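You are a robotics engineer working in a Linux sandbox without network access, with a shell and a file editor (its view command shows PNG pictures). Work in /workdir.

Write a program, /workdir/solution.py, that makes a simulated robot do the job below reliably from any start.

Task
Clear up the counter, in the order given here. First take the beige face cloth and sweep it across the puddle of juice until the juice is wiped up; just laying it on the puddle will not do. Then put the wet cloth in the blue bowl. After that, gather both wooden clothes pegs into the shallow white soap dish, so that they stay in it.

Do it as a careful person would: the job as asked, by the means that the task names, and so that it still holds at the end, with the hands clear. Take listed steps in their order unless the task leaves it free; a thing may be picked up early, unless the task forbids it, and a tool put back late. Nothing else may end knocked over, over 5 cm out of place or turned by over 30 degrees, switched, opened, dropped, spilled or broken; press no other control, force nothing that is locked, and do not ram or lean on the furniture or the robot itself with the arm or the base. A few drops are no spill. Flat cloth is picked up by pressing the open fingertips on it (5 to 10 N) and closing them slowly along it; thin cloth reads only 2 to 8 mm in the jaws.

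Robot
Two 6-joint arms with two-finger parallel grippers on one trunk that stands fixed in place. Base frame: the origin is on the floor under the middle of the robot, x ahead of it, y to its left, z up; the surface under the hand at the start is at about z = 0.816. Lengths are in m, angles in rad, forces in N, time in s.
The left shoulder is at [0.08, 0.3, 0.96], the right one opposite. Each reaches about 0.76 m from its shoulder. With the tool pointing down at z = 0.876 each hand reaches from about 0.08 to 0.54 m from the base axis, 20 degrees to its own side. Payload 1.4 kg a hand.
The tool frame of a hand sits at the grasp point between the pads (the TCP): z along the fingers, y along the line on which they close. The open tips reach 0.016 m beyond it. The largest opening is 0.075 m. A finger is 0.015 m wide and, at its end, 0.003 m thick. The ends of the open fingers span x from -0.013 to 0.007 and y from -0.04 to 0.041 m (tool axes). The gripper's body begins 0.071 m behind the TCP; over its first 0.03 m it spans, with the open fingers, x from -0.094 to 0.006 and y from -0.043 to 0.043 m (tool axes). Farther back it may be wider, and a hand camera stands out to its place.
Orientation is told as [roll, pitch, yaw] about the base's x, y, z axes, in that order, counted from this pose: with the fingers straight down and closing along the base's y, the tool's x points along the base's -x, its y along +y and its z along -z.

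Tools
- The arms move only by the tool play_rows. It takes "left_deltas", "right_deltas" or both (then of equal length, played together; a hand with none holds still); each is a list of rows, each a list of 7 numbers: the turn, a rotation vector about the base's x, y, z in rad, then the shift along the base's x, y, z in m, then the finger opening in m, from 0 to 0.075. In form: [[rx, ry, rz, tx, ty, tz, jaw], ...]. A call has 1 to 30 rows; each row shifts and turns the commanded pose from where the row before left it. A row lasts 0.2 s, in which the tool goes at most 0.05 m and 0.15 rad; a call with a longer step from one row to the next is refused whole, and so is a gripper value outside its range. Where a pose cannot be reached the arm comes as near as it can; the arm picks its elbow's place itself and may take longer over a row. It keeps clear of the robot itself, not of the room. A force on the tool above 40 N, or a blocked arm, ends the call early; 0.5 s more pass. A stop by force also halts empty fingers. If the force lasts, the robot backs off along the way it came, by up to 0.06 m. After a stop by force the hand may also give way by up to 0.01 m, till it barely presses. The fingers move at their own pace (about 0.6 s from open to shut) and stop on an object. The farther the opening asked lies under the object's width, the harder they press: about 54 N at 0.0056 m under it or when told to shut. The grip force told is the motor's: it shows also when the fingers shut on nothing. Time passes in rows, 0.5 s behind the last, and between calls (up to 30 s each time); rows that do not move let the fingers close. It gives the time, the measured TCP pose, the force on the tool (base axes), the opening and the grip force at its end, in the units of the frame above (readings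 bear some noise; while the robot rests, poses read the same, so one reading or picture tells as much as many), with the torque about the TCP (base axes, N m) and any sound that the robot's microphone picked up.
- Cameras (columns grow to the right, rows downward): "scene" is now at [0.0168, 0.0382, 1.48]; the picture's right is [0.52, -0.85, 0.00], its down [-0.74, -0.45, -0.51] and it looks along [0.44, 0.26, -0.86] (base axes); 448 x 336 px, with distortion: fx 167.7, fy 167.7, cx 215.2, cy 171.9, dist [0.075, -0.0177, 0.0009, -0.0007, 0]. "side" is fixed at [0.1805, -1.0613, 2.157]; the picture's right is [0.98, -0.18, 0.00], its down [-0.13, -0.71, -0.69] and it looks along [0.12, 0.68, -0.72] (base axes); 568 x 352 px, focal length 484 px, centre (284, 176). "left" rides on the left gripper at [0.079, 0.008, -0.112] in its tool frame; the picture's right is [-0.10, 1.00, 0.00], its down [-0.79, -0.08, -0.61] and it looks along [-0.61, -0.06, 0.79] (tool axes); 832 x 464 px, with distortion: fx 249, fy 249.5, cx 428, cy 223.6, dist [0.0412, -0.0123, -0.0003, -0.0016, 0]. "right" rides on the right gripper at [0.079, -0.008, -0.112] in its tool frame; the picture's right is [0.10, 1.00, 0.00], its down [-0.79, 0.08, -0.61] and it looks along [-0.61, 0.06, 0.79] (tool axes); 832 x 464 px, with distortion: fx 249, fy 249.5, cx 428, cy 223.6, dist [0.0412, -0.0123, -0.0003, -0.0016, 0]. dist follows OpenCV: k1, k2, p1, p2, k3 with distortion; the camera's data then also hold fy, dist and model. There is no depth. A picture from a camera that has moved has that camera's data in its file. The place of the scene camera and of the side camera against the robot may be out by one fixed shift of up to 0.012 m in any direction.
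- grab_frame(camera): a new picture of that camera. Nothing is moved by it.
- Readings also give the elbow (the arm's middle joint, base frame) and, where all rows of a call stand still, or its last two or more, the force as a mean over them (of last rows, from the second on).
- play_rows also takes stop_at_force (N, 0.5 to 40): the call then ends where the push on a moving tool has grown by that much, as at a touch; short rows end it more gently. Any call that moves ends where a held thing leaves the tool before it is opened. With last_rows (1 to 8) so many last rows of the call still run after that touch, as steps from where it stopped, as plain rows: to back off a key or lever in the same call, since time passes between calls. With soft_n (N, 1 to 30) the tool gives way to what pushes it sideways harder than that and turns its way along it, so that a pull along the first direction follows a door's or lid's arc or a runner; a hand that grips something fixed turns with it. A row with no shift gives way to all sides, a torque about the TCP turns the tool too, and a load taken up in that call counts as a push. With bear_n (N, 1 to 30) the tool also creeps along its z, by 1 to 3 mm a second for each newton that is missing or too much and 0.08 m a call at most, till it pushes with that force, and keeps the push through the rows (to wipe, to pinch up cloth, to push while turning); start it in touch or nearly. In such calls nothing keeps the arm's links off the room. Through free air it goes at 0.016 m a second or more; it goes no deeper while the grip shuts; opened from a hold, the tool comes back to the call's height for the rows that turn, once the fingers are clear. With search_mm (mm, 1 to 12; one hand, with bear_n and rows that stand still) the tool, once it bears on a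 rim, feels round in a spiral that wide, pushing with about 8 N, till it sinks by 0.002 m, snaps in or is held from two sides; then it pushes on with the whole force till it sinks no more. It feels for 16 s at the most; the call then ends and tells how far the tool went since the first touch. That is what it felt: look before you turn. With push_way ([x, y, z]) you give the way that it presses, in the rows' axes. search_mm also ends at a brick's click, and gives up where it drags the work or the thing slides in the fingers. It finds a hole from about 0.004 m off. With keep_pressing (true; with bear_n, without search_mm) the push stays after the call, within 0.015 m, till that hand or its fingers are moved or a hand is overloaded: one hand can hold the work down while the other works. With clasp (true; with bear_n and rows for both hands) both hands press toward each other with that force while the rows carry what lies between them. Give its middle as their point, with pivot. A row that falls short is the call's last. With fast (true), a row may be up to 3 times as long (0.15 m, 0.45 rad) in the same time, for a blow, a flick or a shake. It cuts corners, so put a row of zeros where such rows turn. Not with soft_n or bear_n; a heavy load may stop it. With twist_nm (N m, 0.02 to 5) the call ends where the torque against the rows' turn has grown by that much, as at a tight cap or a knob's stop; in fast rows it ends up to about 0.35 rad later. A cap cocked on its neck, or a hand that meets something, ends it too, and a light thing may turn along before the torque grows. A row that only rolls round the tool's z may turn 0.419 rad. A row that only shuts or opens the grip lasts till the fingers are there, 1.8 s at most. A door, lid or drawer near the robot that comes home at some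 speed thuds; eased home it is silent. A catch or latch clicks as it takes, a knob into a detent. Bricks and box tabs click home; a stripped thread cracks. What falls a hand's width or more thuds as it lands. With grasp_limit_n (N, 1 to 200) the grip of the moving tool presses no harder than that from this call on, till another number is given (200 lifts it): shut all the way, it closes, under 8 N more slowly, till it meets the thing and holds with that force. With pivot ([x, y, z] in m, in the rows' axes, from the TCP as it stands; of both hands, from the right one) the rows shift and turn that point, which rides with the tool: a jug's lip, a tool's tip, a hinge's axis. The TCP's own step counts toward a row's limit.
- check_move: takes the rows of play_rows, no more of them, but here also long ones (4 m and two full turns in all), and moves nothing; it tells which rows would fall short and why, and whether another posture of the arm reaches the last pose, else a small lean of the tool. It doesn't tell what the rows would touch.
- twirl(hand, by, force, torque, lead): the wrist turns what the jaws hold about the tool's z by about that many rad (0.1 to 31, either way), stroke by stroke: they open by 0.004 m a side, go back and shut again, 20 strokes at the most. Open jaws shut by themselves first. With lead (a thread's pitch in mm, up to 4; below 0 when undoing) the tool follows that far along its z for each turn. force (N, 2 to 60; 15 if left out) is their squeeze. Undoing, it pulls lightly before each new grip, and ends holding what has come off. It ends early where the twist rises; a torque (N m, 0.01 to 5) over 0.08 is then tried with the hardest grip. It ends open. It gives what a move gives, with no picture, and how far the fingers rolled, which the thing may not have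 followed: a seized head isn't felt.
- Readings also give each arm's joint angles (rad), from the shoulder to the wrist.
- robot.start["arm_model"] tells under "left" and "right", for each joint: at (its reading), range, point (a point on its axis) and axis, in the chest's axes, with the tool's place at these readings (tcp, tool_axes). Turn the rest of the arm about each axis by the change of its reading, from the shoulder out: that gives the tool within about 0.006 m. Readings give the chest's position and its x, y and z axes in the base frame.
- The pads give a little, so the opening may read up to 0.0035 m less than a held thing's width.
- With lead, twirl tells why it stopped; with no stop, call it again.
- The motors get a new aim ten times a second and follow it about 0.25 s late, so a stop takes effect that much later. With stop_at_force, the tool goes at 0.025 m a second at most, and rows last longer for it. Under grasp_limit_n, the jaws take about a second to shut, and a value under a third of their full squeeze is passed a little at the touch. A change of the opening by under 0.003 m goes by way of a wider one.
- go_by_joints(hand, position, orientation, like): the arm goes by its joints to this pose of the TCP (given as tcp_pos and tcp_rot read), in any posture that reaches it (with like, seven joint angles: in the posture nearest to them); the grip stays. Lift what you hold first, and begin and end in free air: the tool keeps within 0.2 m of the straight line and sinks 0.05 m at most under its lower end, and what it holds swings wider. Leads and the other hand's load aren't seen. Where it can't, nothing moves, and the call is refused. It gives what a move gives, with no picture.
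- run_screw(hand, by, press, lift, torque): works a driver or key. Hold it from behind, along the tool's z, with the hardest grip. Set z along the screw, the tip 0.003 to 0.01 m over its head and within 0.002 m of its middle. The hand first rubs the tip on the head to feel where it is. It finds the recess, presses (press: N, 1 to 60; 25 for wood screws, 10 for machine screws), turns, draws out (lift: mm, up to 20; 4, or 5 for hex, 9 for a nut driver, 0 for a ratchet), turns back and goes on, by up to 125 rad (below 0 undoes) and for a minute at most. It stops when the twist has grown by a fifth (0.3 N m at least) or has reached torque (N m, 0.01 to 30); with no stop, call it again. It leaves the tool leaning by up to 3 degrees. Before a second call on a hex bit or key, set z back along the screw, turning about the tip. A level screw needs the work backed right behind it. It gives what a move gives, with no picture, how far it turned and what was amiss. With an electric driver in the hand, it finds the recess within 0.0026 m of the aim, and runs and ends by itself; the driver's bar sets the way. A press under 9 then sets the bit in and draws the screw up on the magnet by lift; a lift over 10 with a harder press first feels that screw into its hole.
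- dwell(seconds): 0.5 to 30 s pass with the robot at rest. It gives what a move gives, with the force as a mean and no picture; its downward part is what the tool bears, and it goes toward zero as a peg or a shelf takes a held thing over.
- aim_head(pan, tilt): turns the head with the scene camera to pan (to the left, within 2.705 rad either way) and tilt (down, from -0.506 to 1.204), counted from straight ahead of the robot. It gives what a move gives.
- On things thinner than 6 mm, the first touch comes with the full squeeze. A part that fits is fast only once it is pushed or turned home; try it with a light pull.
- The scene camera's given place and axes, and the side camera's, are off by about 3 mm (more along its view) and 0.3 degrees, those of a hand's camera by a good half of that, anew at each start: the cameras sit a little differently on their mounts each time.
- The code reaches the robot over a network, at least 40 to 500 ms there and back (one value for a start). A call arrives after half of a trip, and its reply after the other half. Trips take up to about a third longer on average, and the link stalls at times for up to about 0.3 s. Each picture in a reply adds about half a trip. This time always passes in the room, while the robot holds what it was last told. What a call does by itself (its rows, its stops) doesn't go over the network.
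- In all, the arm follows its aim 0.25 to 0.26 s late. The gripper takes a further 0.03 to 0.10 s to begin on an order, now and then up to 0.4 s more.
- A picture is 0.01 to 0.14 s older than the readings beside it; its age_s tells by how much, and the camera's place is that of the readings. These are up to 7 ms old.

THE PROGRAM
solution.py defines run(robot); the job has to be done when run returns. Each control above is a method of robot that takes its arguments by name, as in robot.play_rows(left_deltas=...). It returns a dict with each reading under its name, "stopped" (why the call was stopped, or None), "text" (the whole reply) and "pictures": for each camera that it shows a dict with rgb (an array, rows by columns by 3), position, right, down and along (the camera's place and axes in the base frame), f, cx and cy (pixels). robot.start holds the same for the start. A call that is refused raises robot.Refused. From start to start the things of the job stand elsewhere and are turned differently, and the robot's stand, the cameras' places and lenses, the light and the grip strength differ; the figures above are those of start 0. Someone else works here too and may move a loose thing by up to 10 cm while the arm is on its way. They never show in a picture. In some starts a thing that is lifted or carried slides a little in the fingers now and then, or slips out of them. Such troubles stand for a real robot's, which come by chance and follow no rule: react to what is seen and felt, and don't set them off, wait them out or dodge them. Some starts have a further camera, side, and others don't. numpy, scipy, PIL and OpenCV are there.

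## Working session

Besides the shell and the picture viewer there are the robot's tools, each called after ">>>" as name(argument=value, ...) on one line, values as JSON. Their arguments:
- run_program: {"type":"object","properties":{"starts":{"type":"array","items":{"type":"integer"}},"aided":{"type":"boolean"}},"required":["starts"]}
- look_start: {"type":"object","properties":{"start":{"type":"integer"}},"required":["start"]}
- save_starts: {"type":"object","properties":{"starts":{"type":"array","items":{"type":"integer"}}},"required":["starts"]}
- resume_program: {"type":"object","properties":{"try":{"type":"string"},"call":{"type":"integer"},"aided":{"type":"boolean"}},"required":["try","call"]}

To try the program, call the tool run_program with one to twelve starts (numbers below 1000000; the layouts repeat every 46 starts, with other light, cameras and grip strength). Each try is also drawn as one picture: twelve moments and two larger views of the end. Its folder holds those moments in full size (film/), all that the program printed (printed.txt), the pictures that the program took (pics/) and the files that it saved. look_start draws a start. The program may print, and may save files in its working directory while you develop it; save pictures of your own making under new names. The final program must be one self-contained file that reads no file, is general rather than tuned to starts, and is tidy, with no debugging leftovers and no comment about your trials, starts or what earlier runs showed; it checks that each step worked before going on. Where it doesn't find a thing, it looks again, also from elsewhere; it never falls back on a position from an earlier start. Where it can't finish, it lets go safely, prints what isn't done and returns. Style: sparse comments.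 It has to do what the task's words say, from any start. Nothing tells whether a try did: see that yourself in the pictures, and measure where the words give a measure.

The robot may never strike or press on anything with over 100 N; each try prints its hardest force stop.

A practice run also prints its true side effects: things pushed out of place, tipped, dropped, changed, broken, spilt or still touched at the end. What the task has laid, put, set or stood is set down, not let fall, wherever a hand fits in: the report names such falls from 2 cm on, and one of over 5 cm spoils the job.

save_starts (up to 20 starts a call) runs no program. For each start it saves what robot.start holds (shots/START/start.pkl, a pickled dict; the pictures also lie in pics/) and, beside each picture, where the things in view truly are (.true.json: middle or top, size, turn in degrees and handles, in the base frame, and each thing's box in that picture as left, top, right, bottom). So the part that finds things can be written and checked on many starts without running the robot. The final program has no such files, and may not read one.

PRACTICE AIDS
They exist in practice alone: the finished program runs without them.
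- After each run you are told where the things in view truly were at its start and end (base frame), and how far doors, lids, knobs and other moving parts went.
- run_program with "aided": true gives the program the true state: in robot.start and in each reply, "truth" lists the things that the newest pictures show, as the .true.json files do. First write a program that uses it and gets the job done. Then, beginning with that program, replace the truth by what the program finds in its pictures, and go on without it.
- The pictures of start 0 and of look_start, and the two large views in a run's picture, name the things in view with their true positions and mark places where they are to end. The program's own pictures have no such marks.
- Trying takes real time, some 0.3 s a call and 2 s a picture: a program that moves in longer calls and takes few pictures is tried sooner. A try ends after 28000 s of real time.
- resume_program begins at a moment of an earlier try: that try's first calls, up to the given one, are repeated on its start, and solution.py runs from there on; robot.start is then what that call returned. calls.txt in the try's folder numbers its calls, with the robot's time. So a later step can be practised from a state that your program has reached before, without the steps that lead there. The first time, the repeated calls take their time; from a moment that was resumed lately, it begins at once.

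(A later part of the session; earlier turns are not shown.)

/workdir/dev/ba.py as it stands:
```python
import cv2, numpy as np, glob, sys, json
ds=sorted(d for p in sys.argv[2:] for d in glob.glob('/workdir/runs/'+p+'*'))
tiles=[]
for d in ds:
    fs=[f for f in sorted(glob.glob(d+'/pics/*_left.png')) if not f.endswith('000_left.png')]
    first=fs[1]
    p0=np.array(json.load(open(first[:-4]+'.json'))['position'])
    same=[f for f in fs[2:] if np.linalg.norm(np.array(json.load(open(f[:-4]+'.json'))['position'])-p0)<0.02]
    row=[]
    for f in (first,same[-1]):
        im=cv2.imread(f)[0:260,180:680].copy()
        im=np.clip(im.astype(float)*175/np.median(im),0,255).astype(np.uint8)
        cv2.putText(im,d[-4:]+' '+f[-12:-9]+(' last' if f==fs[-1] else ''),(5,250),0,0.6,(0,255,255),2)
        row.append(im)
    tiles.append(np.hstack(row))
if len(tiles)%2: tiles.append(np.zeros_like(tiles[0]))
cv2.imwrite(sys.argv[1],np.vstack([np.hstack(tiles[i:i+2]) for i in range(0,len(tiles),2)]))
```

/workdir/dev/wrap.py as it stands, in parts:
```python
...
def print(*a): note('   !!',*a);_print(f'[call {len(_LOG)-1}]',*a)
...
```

View /workdir/dev/a.png

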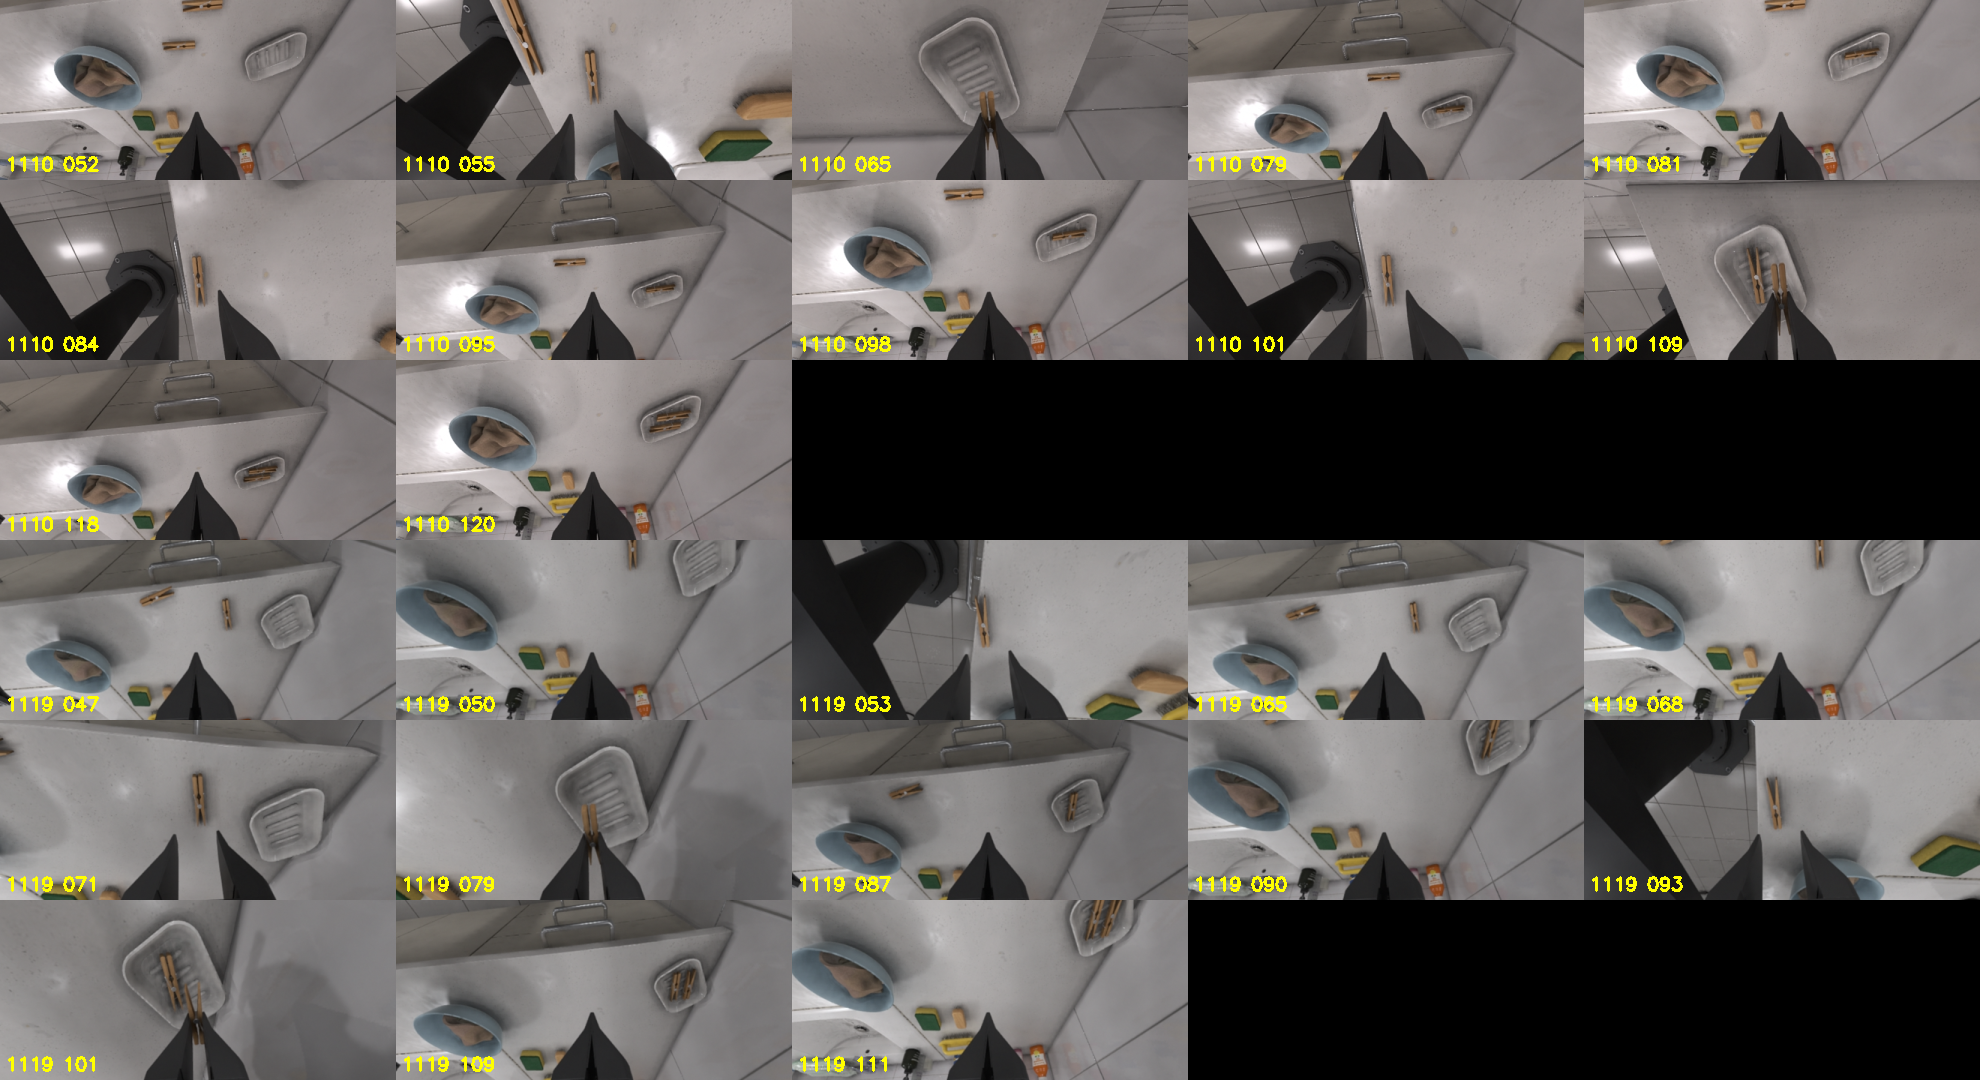

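>>> run_program(starts=[1120,1121,1122,1123,1124,1125,1126,1127,1128,1129,1130,1131])

```text
start 1120: the program ran to its end; ended at 226 s after 86 calls; force stops 0; side effects: none; picture: runs/044_start1120/film.png
truly, at the start (base frame, m): face cloth middle [0.765, 0.328, 0.82]; small plastic bowl middle [0.512, -0.037, 0.852], turned 57.0 degrees; clothes peg middle [0.39, 0.35, 0.821], turned -99.0 degrees; soap dish middle [0.502, 0.44, 0.828], turned -96.0 degrees; clothes peg middle [0.533, 0.136, 0.821], turned -19.0 degrees; top towel drawer middle [0.593, 0.244, 0.657], slid to 0.0 (shut 0.0, open 0.4); nail brush middle [0.73, 0.13, 0.833], turned -5.0 degrees; sponge middle [0.73, 0.02, 0.832]; left cupboard door middle [0.409, -0.241, 0.443], turned to 0.0 degrees (shut 0.0, open 95.0)
truly, at the end (base frame, m): face cloth middle [0.509, -0.04, 0.849]; small plastic bowl middle [0.512, -0.037, 0.852], turned 57.0 degrees; clothes peg middle [0.526, 0.436, 0.829], turned -97.0 degrees; soap dish middle [0.502, 0.44, 0.828], turned -96.0 degrees; clothes peg middle [0.494, 0.436, 0.83], turned 83.0 degrees; nail brush middle [0.73, 0.13, 0.833], turned -5.0 degrees; left cupboard door middle [0.409, -0.241, 0.443], turned to 0.0 degrees (shut 0.0, open 95.0)
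truly, parts that move: top towel drawer slides from 0 (shut) to 400 (open) mm: 0 at the start, 0 to 0 on the way, 0 at the end; left cupboard door turns from 0 (shut) to 95 (open) degrees: 0 at the start, 0 to 0 on the way, 0 at the end; shower gel bottle flip lid turns from 0 (shut) to 150 (open) degrees: -0 at the start, -0 to -0 on the way, -0 at the end; conditioner bottle flip lid turns from 0 (shut) to 150 (open) degrees: -0 at the start, -0 to -0 on the way, -0 at the end; cream cleaner flip lid turns from 0 (shut) to 150 (open) degrees: -0 at the start, -0 to -0 on the way, -0 at the end; second towel drawer slides from 0 (shut) to 400 (open) mm: 0 at the start, 0 to 0 on the way, 0 at the end

start 1121: the program ran to its end; ended at 190 s after 75 calls; force stops 0; side effects: none; picture: runs/044_start1121/film.png
truly, at the start (base frame, m): face cloth middle [0.765, 0.378, 0.82]; small plastic bowl middle [0.527, 0.054, 0.852], turned -180.0 degrees; clothes peg middle [0.401, 0.364, 0.821], turned 109.0 degrees; soap dish middle [0.512, 0.425, 0.828], turned -147.0 degrees; clothes peg middle [0.43, 0.173, 0.821], turned 158.0 degrees; top towel drawer middle [0.593, 0.294, 0.657], slid to 0.0 (shut 0.0, open 0.4); nail brush middle [0.73, 0.18, 0.833], turned -5.0 degrees; sponge middle [0.73, 0.07, 0.832]
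truly, at the end (base frame, m): face cloth middle [0.519, 0.043, 0.848]; small plastic bowl middle [0.527, 0.054, 0.852], turned -180.0 degrees; clothes peg middle [0.508, 0.441, 0.83], turned -140.0 degrees; soap dish middle [0.512, 0.425, 0.828], turned -147.0 degrees; clothes peg middle [0.521, 0.413, 0.83], turned -141.0 degrees; nail brush middle [0.73, 0.18, 0.833], turned -5.0 degrees; sponge middle [0.73, 0.07, 0.832]
truly, parts that move: top towel drawer slides from 0 (shut) to 400 (open) mm: 0 at the start, 0 to 0 on the way, 0 at the end; shower gel bottle flip lid turns from 0 (shut) to 150 (open) degrees: -0 at the start, -0 to -0 on the way, -0 at the end; conditioner bottle flip lid turns from 0 (shut) to 150 (open) degrees: -0 at the start, -0 to -0 on the way, -0 at the end; cream cleaner flip lid turns from 0 (shut) to 150 (open) degrees: -0 at the start, -0 to -0 on the way, -0 at the end; second towel drawer slides from 0 (shut) to 400 (open) mm: 0 at the start, 0 to 0 on the way, 0 at the end; spray bottle trigger turns from 0 (shut) to 20 (open) degrees: -0 at the start, -0 to -0 on the way, -0 at the end

start 1122: the program ran to its end; ended at 235 s after 83 calls; force stops 0; side effects: none; picture: runs/044_start1122/film.png
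truly, at the start (base frame, m): face cloth middle [0.765, 0.328, 0.82]; small plastic bowl middle [0.485, -0.069, 0.852], turned -33.0 degrees; clothes peg middle [0.412, 0.354, 0.821], turned 100.0 degrees; soap dish middle [0.538, 0.377, 0.828], turned 117.0 degrees; clothes peg middle [0.407, 0.19, 0.821], turned -145.0 degrees; top towel drawer middle [0.593, 0.244, 0.657], slid to 0.0 (shut 0.0, open 0.4); nail brush middle [0.73, 0.13, 0.833], turned -5.0 degrees; sponge middle [0.73, 0.02, 0.832]; left cupboard door middle [0.409, -0.241, 0.443], turned to 0.0 degrees (shut 0.0, open 95.0)
truly, at the end (base frame, m): face cloth middle [0.483, -0.073, 0.848]; small plastic bowl middle [0.485, -0.069, 0.852], turned -33.0 degrees; clothes peg middle [0.53, 0.37, 0.83], turned 123.0 degrees; soap dish middle [0.54, 0.378, 0.828], turned 118.0 degrees; clothes peg middle [0.559, 0.395, 0.829], turned 121.0 degrees; nail brush middle [0.73, 0.13, 0.833], turned -5.0 degrees; left cupboard door middle [0.409, -0.241, 0.443], turned to 0.0 degrees (shut 0.0, open 95.0)
truly, parts that move: top towel drawer slides from 0 (shut) to 400 (open) mm: 0 at the start, 0 to 0 on the way, 0 at the end; left cupboard door turns from 0 (shut) to 95 (open) degrees: 0 at the start, 0 to 0 on the way, 0 at the end; shower gel bottle flip lid turns from 0 (shut) to 150 (open) degrees: -0 at the start, -0 to -0 on the way, -0 at the end; conditioner bottle flip lid turns from 0 (shut) to 150 (open) degrees: -0 at the start, -0 to -0 on the way, -0 at the end; cream cleaner flip lid turns from 0 (shut) to 150 (open) degrees: -0 at the start, -0 to -0 on the way, -0 at the end; second towel drawer slides from 0 (shut) to 400 (open) mm: 0 at the start, 0 to 0 on the way, 0 at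 the end

start 1123: the program ran to its end; ended at 224 s after 83 calls; force stops 0; side effects: none; picture: runs/044_start1123/film.png
truly, at the start (base frame, m): face cloth middle [0.765, 0.328, 0.82]; small plastic bowl middle [0.532, 0.007, 0.852], turned 112.0 degrees; clothes peg middle [0.395, 0.268, 0.821], turned -114.0 degrees; soap dish middle [0.52, 0.388, 0.828], turned 160.0 degrees; clothes peg middle [0.464, 0.225, 0.821], turned -122.0 degrees; top towel drawer middle [0.593, 0.244, 0.657], slid to 0.0 (shut 0.0, open 0.4); nail brush middle [0.73, 0.13, 0.833], turned -5.0 degrees; sponge middle [0.73, 0.02, 0.832]; left cupboard door middle [0.409, -0.241, 0.443], turned to 0.0 degrees (shut 0.0, open 95.0)
truly, at the end (base frame, m): face cloth middle [0.51, -0.01, 0.852]; small plastic bowl middle [0.528, 0.002, 0.852], turned 117.0 degrees; clothes peg middle [0.517, 0.407, 0.83], turned 179.0 degrees; soap dish middle [0.52, 0.388, 0.828], turned 160.0 degrees; clothes peg middle [0.521, 0.377, 0.83], turned -1.0 degrees; nail brush middle [0.73, 0.13, 0.833], turned -5.0 degrees; left cupboard door middle [0.409, -0.241, 0.443], turned to 0.0 degrees (shut 0.0, open 95.0)
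truly, parts that move: top towel drawer slides from 0 (shut) to 400 (open) mm: 0 at the start, 0 to 0 on the way, 0 at the end; left cupboard door turns from 0 (shut) to 95 (open) degrees: 0 at the start, 0 to 0 on the way, 0 at the end; shower gel bottle flip lid turns from 0 (shut) to 150 (open) degrees: -0 at the start, -0 to -0 on the way, -0 at the end; conditioner bottle flip lid turns from 0 (shut) to 150 (open) degrees: -0 at the start, -0 to -0 on the way, -0 at the end; cream cleaner flip lid turns from 0 (shut) to 150 (open) degrees: -0 at the start, -0 to -0 on the way, -0 at the end; second towel drawer slides from 0 (shut) to 400 (open) mm: 0 at the start, 0 to 0 on the way, 0 at the end; spray bottle trigger turns from 0 (shut) to 20 (open) degrees: -0 at the start, -0 to -0 on the way, -0 at the end

start 1124: the program ran to its end; ended at 222 s after 89 calls; force stops 0; side effects: none; picture: runs/044_start1124/film.png
truly, at the start (base frame, m): face cloth middle [0.765, 0.328, 0.82]; small plastic bowl middle [0.549, 0.014, 0.852], turned -99.0 degrees; clothes peg middle [0.421, 0.325, 0.821], turned 36.0 degrees; soap dish middle [0.428, 0.443, 0.828], turned 107.0 degrees; clothes peg middle [0.413, 0.145, 0.821], turned 21.0 degrees; top towel drawer middle [0.593, 0.244, 0.657], slid to 0.0 (shut 0.0, open 0.4); nail brush middle [0.73, 0.13, 0.833], turned -5.0 degrees; sponge middle [0.73, 0.02, 0.832]; left cupboard door middle [0.409, -0.241, 0.443], turned to 0.0 degrees (shut 0.0, open 95.0)
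truly, at the end (base frame, m): face cloth middle [0.542, 0.015, 0.847]; small plastic bowl middle [0.549, 0.014, 0.852], turned -99.0 degrees; clothes peg middle [0.454, 0.436, 0.83], turned 93.0 degrees; soap dish middle [0.429, 0.443, 0.828], turned 106.0 degrees; clothes peg middle [0.421, 0.431, 0.83], turned 92.0 degrees; nail brush middle [0.73, 0.13, 0.833], turned -5.0 degrees; left cupboard door middle [0.409, -0.241, 0.443], turned to 0.0 degrees (shut 0.0, open 95.0)
truly, parts that move: top towel drawer slides from 0 (shut) to 400 (open) mm: 0 at the start, 0 to 0 on the way, 0 at the end; left cupboard door turns from 0 (shut) to 95 (open) degrees: 0 at the start, 0 to 0 on the way, 0 at the end; shower gel bottle flip lid turns from 0 (shut) to 150 (open) degrees: -0 at the start, -0 to -0 on the way, -0 at the end; conditioner bottle flip lid turns from 0 (shut) to 150 (open) degrees: -0 at the start, -0 to -0 on the way, -0 at the end; cream cleaner flip lid turns from 0 (shut) to 150 (open) degrees: -0 at the start, -0 to -0 on the way, -0 at the end; second towel drawer slides from 0 (shut) to 400 (open) mm: 0 at the start, 0 to 0 on the way, 0 at the end
Setback: the fingers did not shut on the peg alone

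start 1125: the program ran to its end; ended at 210 s after 78 calls; force stops 0; side effects: none; picture: runs/044_start1125/film.png
truly, at the start (base frame, m): face cloth middle [0.765, 0.328, 0.82]; small plastic bowl middle [0.52, 0.005, 0.852], turned 146.0 degrees; clothes peg middle [0.475, 0.19, 0.821], turned 78.0 degrees; soap dish middle [0.467, 0.423, 0.828], turned 73.0 degrees; clothes peg middle [0.395, 0.268, 0.821], turned 103.0 degrees; top towel drawer middle [0.593, 0.244, 0.657], slid to 0.0 (shut 0.0, open 0.4); nail brush middle [0.73, 0.13, 0.833], turned -5.0 degrees; sponge middle [0.73, 0.02, 0.832]; left cupboard door middle [0.409, -0.241, 0.443], turned to 0.0 degrees (shut 0.0, open 95.0)
truly, at the end (base frame, m): face cloth middle [0.51, -0.013, 0.851]; small plastic bowl middle [0.52, 0.005, 0.852], turned 146.0 degrees; clothes peg middle [0.466, 0.422, 0.83], turned -97.0 degrees; soap dish middle [0.468, 0.421, 0.828], turned 74.0 degrees; clothes peg middle [0.493, 0.412, 0.829], turned -107.0 degrees; nail brush middle [0.73, 0.13, 0.833], turned -5.0 degrees; left cupboard door middle [0.409, -0.241, 0.443], turned to 0.0 degrees (shut 0.0, open 95.0)
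truly, parts that move: top towel drawer slides from 0 (shut) to 400 (open) mm: 0 at the start, 0 to 0 on the way, 0 at the end; left cupboard door turns from 0 (shut) to 95 (open) degrees: 0 at the start, 0 to 0 on the way, 0 at the end; shower gel bottle flip lid turns from 0 (shut) to 150 (open) degrees: -0 at the start, -0 to -0 on the way, -0 at the end; conditioner bottle flip lid turns from 0 (shut) to 150 (open) degrees: -0 at the start, -0 to -0 on the way, -0 at the end; cream cleaner flip lid turns from 0 (shut) to 150 (open) degrees: -0 at the start, -0 to -0 on the way, -0 at the end; second towel drawer slides from 0 (shut) to 400 (open) mm: 0 at the start, 0 to 0 on the way, 0 at the end

start 1126: the program ran to its end; ended at 242 s after 83 calls; force stops 0; side effects: none; picture: runs/044_start1126/film.png
truly, at the start (base frame, m): face cloth middle [0.715, 0.328, 0.82]; small plastic bowl middle [0.465, -0.069, 0.852], turned -98.0 degrees; clothes peg middle [0.402, 0.248, 0.821], turned -18.0 degrees; soap dish middle [0.508, 0.412, 0.828], turned 98.0 degrees; clothes peg middle [0.383, 0.081, 0.821], turned 119.0 degrees; top towel drawer middle [0.543, 0.244, 0.657], slid to 0.0 (shut 0.0, open 0.4); nail brush middle [0.68, 0.13, 0.833], turned -5.0 degrees; sponge middle [0.68, 0.02, 0.832]; left cupboard door middle [0.359, -0.241, 0.443], turned to 0.0 degrees (shut 0.0, open 95.0)
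truly, at the end (base frame, m): face cloth middle [0.461, -0.068, 0.847]; small plastic bowl middle [0.465, -0.069, 0.852], turned -98.0 degrees; clothes peg middle [0.536, 0.422, 0.829], turned -79.0 degrees; soap dish middle [0.513, 0.414, 0.828], turned 97.0 degrees; clothes peg middle [0.502, 0.42, 0.83], turned -95.0 degrees; nail brush middle [0.68, 0.13, 0.833], turned -5.0 degrees; sponge middle [0.68, 0.02, 0.832]; left cupboard door middle [0.359, -0.241, 0.443], turned to 0.0 degrees (shut 0.0, open 95.0)
truly, parts that move: top towel drawer slides from 0 (shut) to 400 (open) mm: 0 at the start, 0 to 0 on the way, 0 at the end; left cupboard door turns from 0 (shut) to 95 (open) degrees: 0 at the start, 0 to 0 on the way, 0 at the end; shower gel bottle flip lid turns from 0 (shut) to 150 (open) degrees: -0 at the start, -0 to -0 on the way, -0 at the end; conditioner bottle flip lid turns from 0 (shut) to 150 (open) degrees: -0 at the start, -0 to -0 on the way, -0 at the end; cream cleaner flip lid turns from 0 (shut) to 150 (open) degrees: -0 at the start, -0 to -0 on the way, -0 at the end; second towel drawer slides from 0 (shut) to 400 (open) mm: 0 at the start, 0 to 0 on the way, 0 at the end

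start 1127: the program ran to its end; ended at 184 s after 74 calls; force stops 0; side effects: none; picture: runs/044_start1127/film.png
truly, at the start (base frame, m): face cloth middle [0.765, 0.328, 0.82]; small plastic bowl middle [0.517, -0.077, 0.852], turned 39.0 degrees; clothes peg middle [0.441, 0.269, 0.821], turned 37.0 degrees; soap dish middle [0.482, 0.423, 0.828], turned 11.0 degrees; clothes peg middle [0.428, 0.192, 0.821], turned 10.0 degrees; top towel drawer middle [0.593, 0.244, 0.657], slid to 0.0 (shut 0.0, open 0.4); nail brush middle [0.73, 0.13, 0.833], turned -5.0 degrees; sponge middle [0.73, 0.02, 0.832]; left cupboard door middle [0.409, -0.241, 0.443], turned to 0.0 degrees (shut 0.0, open 95.0)
truly, at the end (base frame, m): face cloth middle [0.522, -0.066, 0.848]; small plastic bowl middle [0.517, -0.077, 0.852], turned 39.0 degrees; clothes peg middle [0.474, 0.436, 0.83], turned 16.0 degrees; soap dish middle [0.479, 0.426, 0.828], turned 10.0 degrees; clothes peg middle [0.481, 0.408, 0.83], turned 17.0 degrees; nail brush middle [0.73, 0.13, 0.833], turned -5.0 degrees; left cupboard door middle [0.409, -0.241, 0.443], turned to 0.0 degrees (shut 0.0, open 95.0)
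truly, parts that move: top towel drawer slides from 0 (shut) to 400 (open) mm: 0 at the start, 0 to 0 on the way, 0 at the end; left cupboard door turns from 0 (shut) to 95 (open) degrees: 0 at the start, 0 to 0 on the way, 0 at the end; shower gel bottle flip lid turns from 0 (shut) to 150 (open) degrees: -0 at the start, -0 to -0 on the way, -0 at the end; conditioner bottle flip lid turns from 0 (shut) to 150 (open) degrees: -0 at the start, -0 to -0 on the way, -0 at the end; cream cleaner flip lid turns from 0 (shut) to 150 (open) degrees: -0 at the start, -0 to -0 on the way, -0 at the end; second towel drawer slides from 0 (shut) to 400 (open) mm: 0 at the start, 0 to 0 on the way, 0 at the end

start 1128: the program ran to its end; ended at 226 s after 85 calls; force stops 0; side effects: none; picture: runs/044_start1128/film.png
truly, at the start (base frame, m): face cloth middle [0.765, 0.328, 0.82]; small plastic bowl middle [0.56, 0.033, 0.852], turned 77.0 degrees; clothes peg middle [0.468, 0.274, 0.821], turned 102.0 degrees; soap dish middle [0.562, 0.418, 0.828], turned 94.0 degrees; clothes peg middle [0.397, 0.139, 0.821], turned -82.0 degrees; top towel drawer middle [0.593, 0.244, 0.657], slid to 0.0 (shut 0.0, open 0.4); nail brush middle [0.73, 0.13, 0.833], turned -5.0 degrees; sponge middle [0.73, 0.02, 0.832]; left cupboard door middle [0.409, -0.241, 0.443], turned to 0.0 degrees (shut 0.0, open 95.0)
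truly, at the end (base frame, m): face cloth middle [0.549, 0.018, 0.852]; small plastic bowl middle [0.56, 0.033, 0.852], turned 77.0 degrees; clothes peg middle [0.555, 0.414, 0.83], turned -77.0 degrees; soap dish middle [0.565, 0.417, 0.828], turned 95.0 degrees; clothes peg middle [0.589, 0.413, 0.83], turned 94.0 degrees; nail brush middle [0.73, 0.13, 0.833], turned -5.0 degrees; left cupboard door middle [0.409, -0.241, 0.443], turned to 0.0 degrees (shut 0.0, open 95.0)
truly, parts that move: top towel drawer slides from 0 (shut) to 400 (open) mm: 0 at the start, 0 to 0 on the way, 0 at the end; left cupboard door turns from 0 (shut) to 95 (open) degrees: 0 at the start, 0 to 0 on the way, 0 at the end; shower gel bottle flip lid turns from 0 (shut) to 150 (open) degrees: -0 at the start, -0 to -0 on the way, -0 at the end; conditioner bottle flip lid turns from 0 (shut) to 150 (open) degrees: -0 at the start, -0 to -0 on the way, -0 at the end; cream cleaner flip lid turns from 0 (shut) to 150 (open) degrees: -0 at the start, -0 to -0 on the way, -0 at the end; second towel drawer slides from 0 (shut) to 400 (open) mm: 0 at the start, 0 to 0 on the way, 0 at the end

start 1129: the program ran to its end; ended at 185 s after 74 calls; force stops 0; side effects: none; picture: runs/044_start1129/film.png
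truly, at the start (base frame, m): face cloth middle [0.715, 0.328, 0.82]; small plastic bowl middle [0.44, 0.02, 0.852], turned 89.0 degrees; clothes peg middle [0.434, 0.305, 0.821], turned 1.0 degrees; soap dish middle [0.495, 0.429, 0.828], turned -19.0 degrees; clothes peg middle [0.381, 0.201, 0.821], turned -38.0 degrees; top towel drawer middle [0.543, 0.244, 0.657], slid to 0.0 (shut 0.0, open 0.4); nail brush middle [0.68, 0.13, 0.833], turned -5.0 degrees; sponge middle [0.68, 0.02, 0.832]; left cupboard door middle [0.359, -0.241, 0.443], turned to 0.0 degrees (shut 0.0, open 95.0)
truly, at the end (base frame, m): face cloth middle [0.432, 0.015, 0.848]; small plastic bowl middle [0.44, 0.02, 0.852], turned 89.0 degrees; clothes peg middle [0.488, 0.448, 0.83], turned -1.0 degrees; soap dish middle [0.495, 0.429, 0.828], turned -19.0 degrees; clothes peg middle [0.493, 0.422, 0.83], turned -2.0 degrees; nail brush middle [0.68, 0.13, 0.833], turned -5.0 degrees; sponge middle [0.68, 0.02, 0.832]; left cupboard door middle [0.359, -0.241, 0.443], turned to 0.0 degrees (shut 0.0, open 95.0)
truly, parts that move: top towel drawer slides from 0 (shut) to 400 (open) mm: 0 at the start, 0 to 0 on the way, 0 at the end; left cupboard door turns from 0 (shut) to 95 (open) degrees: 0 at the start, 0 to 0 on the way, 0 at the end; shower gel bottle flip lid turns from 0 (shut) to 150 (open) degrees: -0 at the start, -0 to -0 on the way, -0 at the end; conditioner bottle flip lid turns from 0 (shut) to 150 (open) degrees: -0 at the start, -0 to -0 on the way, -0 at the end; cream cleaner flip lid turns from 0 (shut) to 150 (open) degrees: -0 at the start, -0 to -0 on the way, -0 at the end; second towel drawer slides from 0 (shut) to 400 (open) mm: 0 at the start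, 0 to 0 on the way, 0 at the end

start 1130: the program ran to its end; ended at 245 s after 91 calls; force stops 0; side effects: none; picture: runs/044_start1130/film.png
truly, at the start (base frame, m): face cloth middle [0.765, 0.328, 0.82]; small plastic bowl middle [0.515, -0.022, 0.852], turned 31.0 degrees; clothes peg middle [0.468, 0.297, 0.821], turned -75.0 degrees; soap dish middle [0.449, 0.439, 0.828], turned -174.0 degrees; clothes peg middle [0.47, 0.173, 0.821], turned 109.0 degrees; top towel drawer middle [0.593, 0.244, 0.657], slid to 0.0 (shut 0.0, open 0.4); nail brush middle [0.73, 0.13, 0.833], turned -5.0 degrees; sponge middle [0.73, 0.02, 0.832]; left cupboard door middle [0.409, -0.241, 0.443], turned to 0.0 degrees (shut 0.0, open 95.0)
truly, at the end (base frame, m): face cloth middle [0.516, -0.013, 0.848]; small plastic bowl middle [0.515, -0.022, 0.852], turned 31.0 degrees; clothes peg middle [0.458, 0.43, 0.83], turned 19.0 degrees; soap dish middle [0.448, 0.441, 0.828], turned -174.0 degrees; clothes peg middle [0.449, 0.454, 0.83], turned -161.0 degrees; nail brush middle [0.73, 0.13, 0.833], turned -5.0 degrees; left cupboard door middle [0.409, -0.241, 0.443], turned to 0.0 degrees (shut 0.0, open 95.0)
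truly, parts that move: top towel drawer slides from 0 (shut) to 400 (open) mm: 0 at the start, 0 to 0 on the way, 0 at the end; left cupboard door turns from 0 (shut) to 95 (open) degrees: 0 at the start, 0 to 0 on the way, 0 at the end; shower gel bottle flip lid turns from 0 (shut) to 150 (open) degrees: -0 at the start, -0 to -0 on the way, -0 at the end; conditioner bottle flip lid turns from 0 (shut) to 150 (open) degrees: -0 at the start, -0 to -0 on the way, -0 at the end; cream cleaner flip lid turns from 0 (shut) to 150 (open) degrees: -0 at the start, -0 to -0 on the way, -0 at the end; second towel drawer slides from 0 (shut) to 400 (open) mm: 0 at the start, 0 to 0 on the way, 0 at the end

start 1131: the program ran to its end; ended at 257 s after 97 calls; force stops 0; side effects: none; picture: runs/044_start1131/film.png
truly, at the start (base frame, m): face cloth middle [0.765, 0.328, 0.82]; small plastic bowl middle [0.508, 0.039, 0.852], turned 76.0 degrees; clothes peg middle [0.471, 0.26, 0.821], turned 102.0 degrees; soap dish middle [0.505, 0.395, 0.828], turned -86.0 degrees; clothes peg middle [0.405, 0.219, 0.821], turned 153.0 degrees; top towel drawer middle [0.593, 0.244, 0.657], slid to 0.0 (shut 0.0, open 0.4); nail brush middle [0.73, 0.13, 0.833], turned -5.0 degrees; sponge middle [0.73, 0.02, 0.832]; left cupboard door middle [0.409, -0.241, 0.443], turned to 0.0 degrees (shut 0.0, open 95.0)
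truly, at the end (base frame, m): face cloth middle [0.508, 0.047, 0.849]; small plastic bowl middle [0.508, 0.039, 0.852], turned 76.0 degrees; clothes peg middle [0.501, 0.405, 0.83], turned -102.0 degrees; soap dish middle [0.504, 0.395, 0.828], turned -85.0 degrees; clothes peg middle [0.523, 0.384, 0.83], turned -102.0 degrees; nail brush middle [0.73, 0.13, 0.833], turned -5.0 degrees; left cupboard door middle [0.409, -0.241, 0.443], turned to 0.0 degrees (shut 0.0, open 95.0)
truly, parts that move: top towel drawer slides from 0 (shut) to 400 (open) mm: 0 at the start, 0 to 0 on the way, 0 at the end; left cupboard door turns from 0 (shut) to 95 (open) degrees: 0 at the start, 0 to 0 on the way, 0 at the end; shower gel bottle flip lid turns from 0 (shut) to 150 (open) degrees: -0 at the start, -0 to -0 on the way, -0 at the end; conditioner bottle flip lid turns from 0 (shut) to 150 (open) degrees: -0 at the start, -0 to -0 on the way, -0 at the end; cream cleaner flip lid turns from 0 (shut) to 150 (open) degrees: -0 at the start, -0 to -0 on the way, -0 at the end; second towel drawer slides from 0 (shut) to 400 (open) mm: 0 at the start, 0 to 0 on the way, 0 at the end; spray bottle trigger turns from 0 (shut) to 20 (open) degrees: -0 at the start, -0 to -0 on the way, -0 at the end
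```

```bash
cd /workdir; python3 dev/ba.py dev/a.png 044_
```

```text
(no output)
```

View /workdir/dev/a.png

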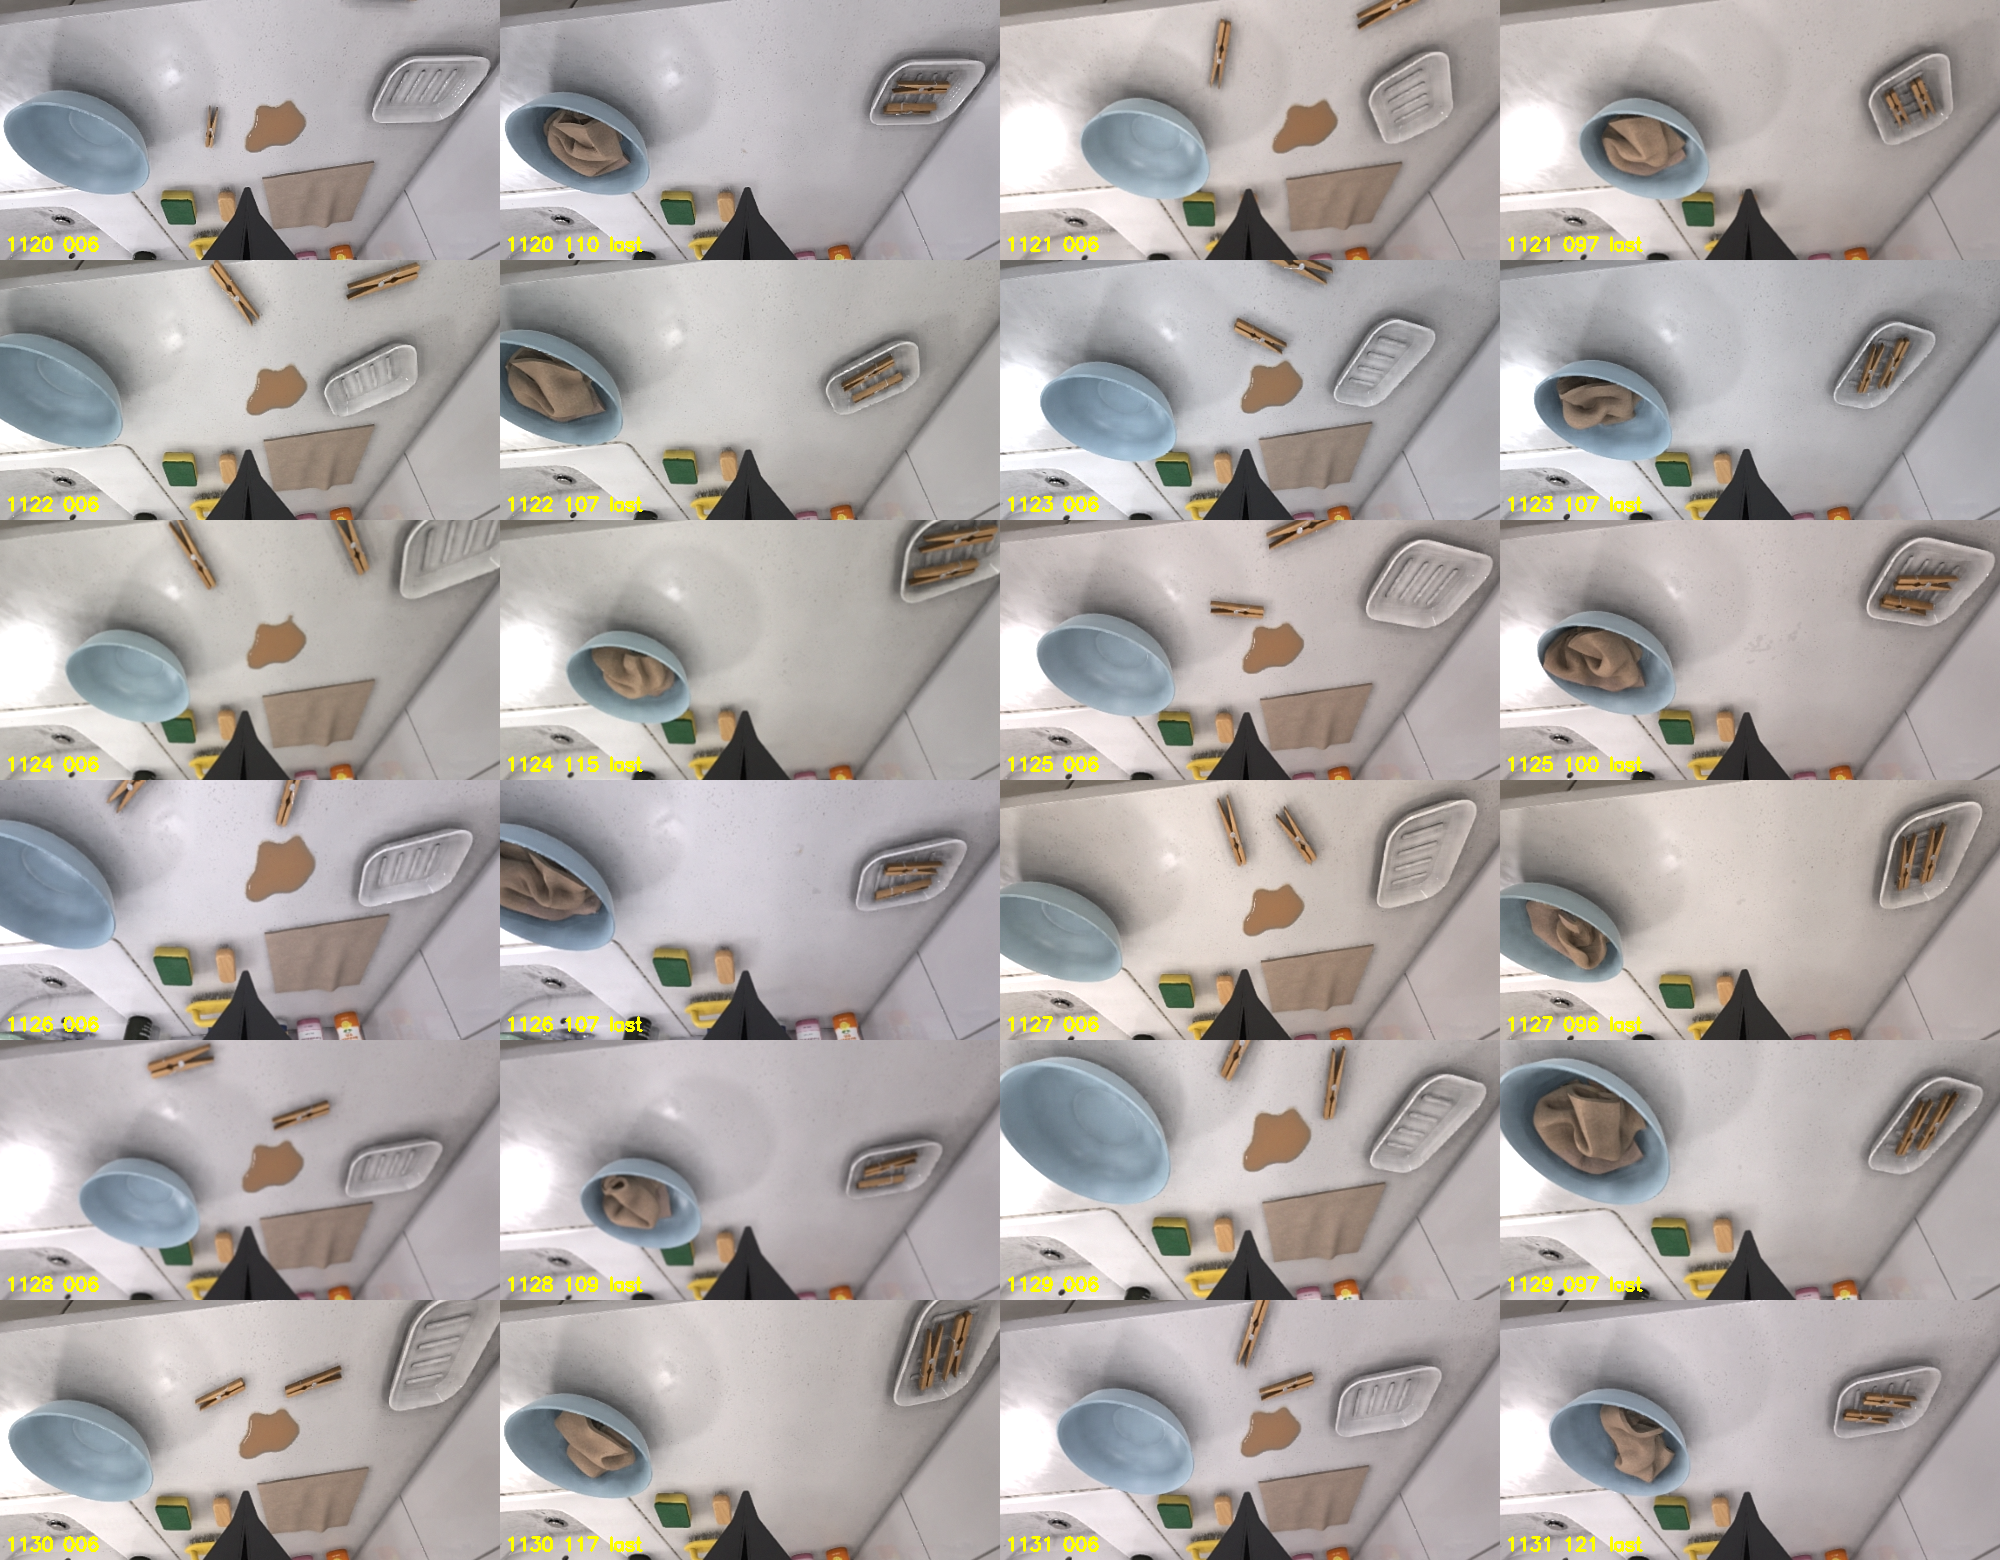

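```bash
cd /workdir; grep -n "def find_juice" -A26 src/b_find.py; python3 - <<'E'
import cv2, numpy as np
ims=[]
for d,a,b,box in (('044_start1125','006','100',(400,80,520,170)),('043_start1110','006','120',(375,70,495,160)),('043_start1116','006','104',(435,45,555,135))):
    row=[]
    for n in (a,b):
        im=cv2.imread(f'runs/{d}/pics/{n}_left.png')[box[1]:box[3],box[0]:box[2]]
        g=cv2.GaussianBlur(im.astype(np.float32),(0,0),0.8)+8
        warm=np.log(g[...,2]/g[...,0]); warm-=np.median(warm)
        light=np.log(g.mean(2)); light-=cv2.medianBlur((light*40).astype(np.uint8),41)/40; light-=np.median(light)
        print(d,n,'px warm>0.03',int((warm>0.03).sum()),'sum of warmth',round(float(warm[warm>0.02].sum()),1),'max',round(float(warm.max()),3))
        row.append(cv2.resize(np.clip(im*(175/np.median(im)),0,255).astype(np.uint8),None,fx=4,fy=4,interpolation=cv2.INTER_CUBIC))
    ims.append(np.vstack(row))
cv2.imwrite('dev/a.png',np.hstack(ims))
E
```

```text
175:def find_juice(view, puddle, pegs, held=None):
176-    """Points near the puddle's place that still show juice, and the share of that place in sight."""
177-    plan = view.plan(0, around(puddle.mean(0), 0.2))
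178-    gap = cKDTree(puddle).query(plan.xy)[0]
179-    clear = plan.seen if held is None else plan.seen & ~grow(plan.sample(held) > 0, 5)
180-    juice, nearby = np.zeros_like(clear), clear & (gap < 0.1)
181-    if nearby.any():
182-        light, warm = np.median(plan.light[nearby]), np.percentile(plan.warm[nearby], 40)
183-        stains = [morph(clear & tinted(plan, warm + least), cv2.MORPH_OPEN, 3) for least in (0.06, 0.12)]
184-        for blob in blobs(stains[0], 1) + blobs(stains[1], 1):
185-            solid = np.percentile(plan.light[blob], 10) < light - 0.57 and np.std(plan.light[blob]) > 0.14
186-            if not solid and gap[blob].min() < 0.04:
187-                juice |= blob & (gap < 0.06)
188-    for peg in pegs:
189-        juice &= peg_distance(plan.xy, peg) > 0.008
190-    return plan.xy[juice], clear[gap < 0.025].mean()
191-
192-
193-def find_held(view, pos):
194-    """The pixels of what hangs from the fingertips."""
195-    beige = morph((view.layers[..., 1] > 0.08) & ~view.hidden, cv2.MORPH_OPEN, 5)
196-    column = view.camera.outline(pos + list(product((-0.025, 0.025), (-0.025, 0.025), (0, -0.1))))
197-    return np.any([blob for blob in blobs(beige, 200) if blob[column].any()] + [np.zeros_like(column)], axis=0)
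198-
199-
200-def sideways_hang(view, pos, yaw):
201-    """How far to one side of the fingers the middle of the cloth hangs."""
044_start1125 006 px warm>0.03 3167 sum of warmth 1178.0 max 0.967
044_start1125 100 px warm>0.03 0 sum of warmth 0.0 max 0.016
043_start1110 006 px warm>0.03 3043 sum of warmth 1173.4 max 1.076
043_start1110 120 px warm>0.03 27 sum of warmth 2.0 max 0.103
043_start1116 006 px warm>0.03 3217 sum of warmth 1323.0 max 0.553
043_start1116 104 px warm>0.03 0 sum of warmth 0.0 max 0.01
```

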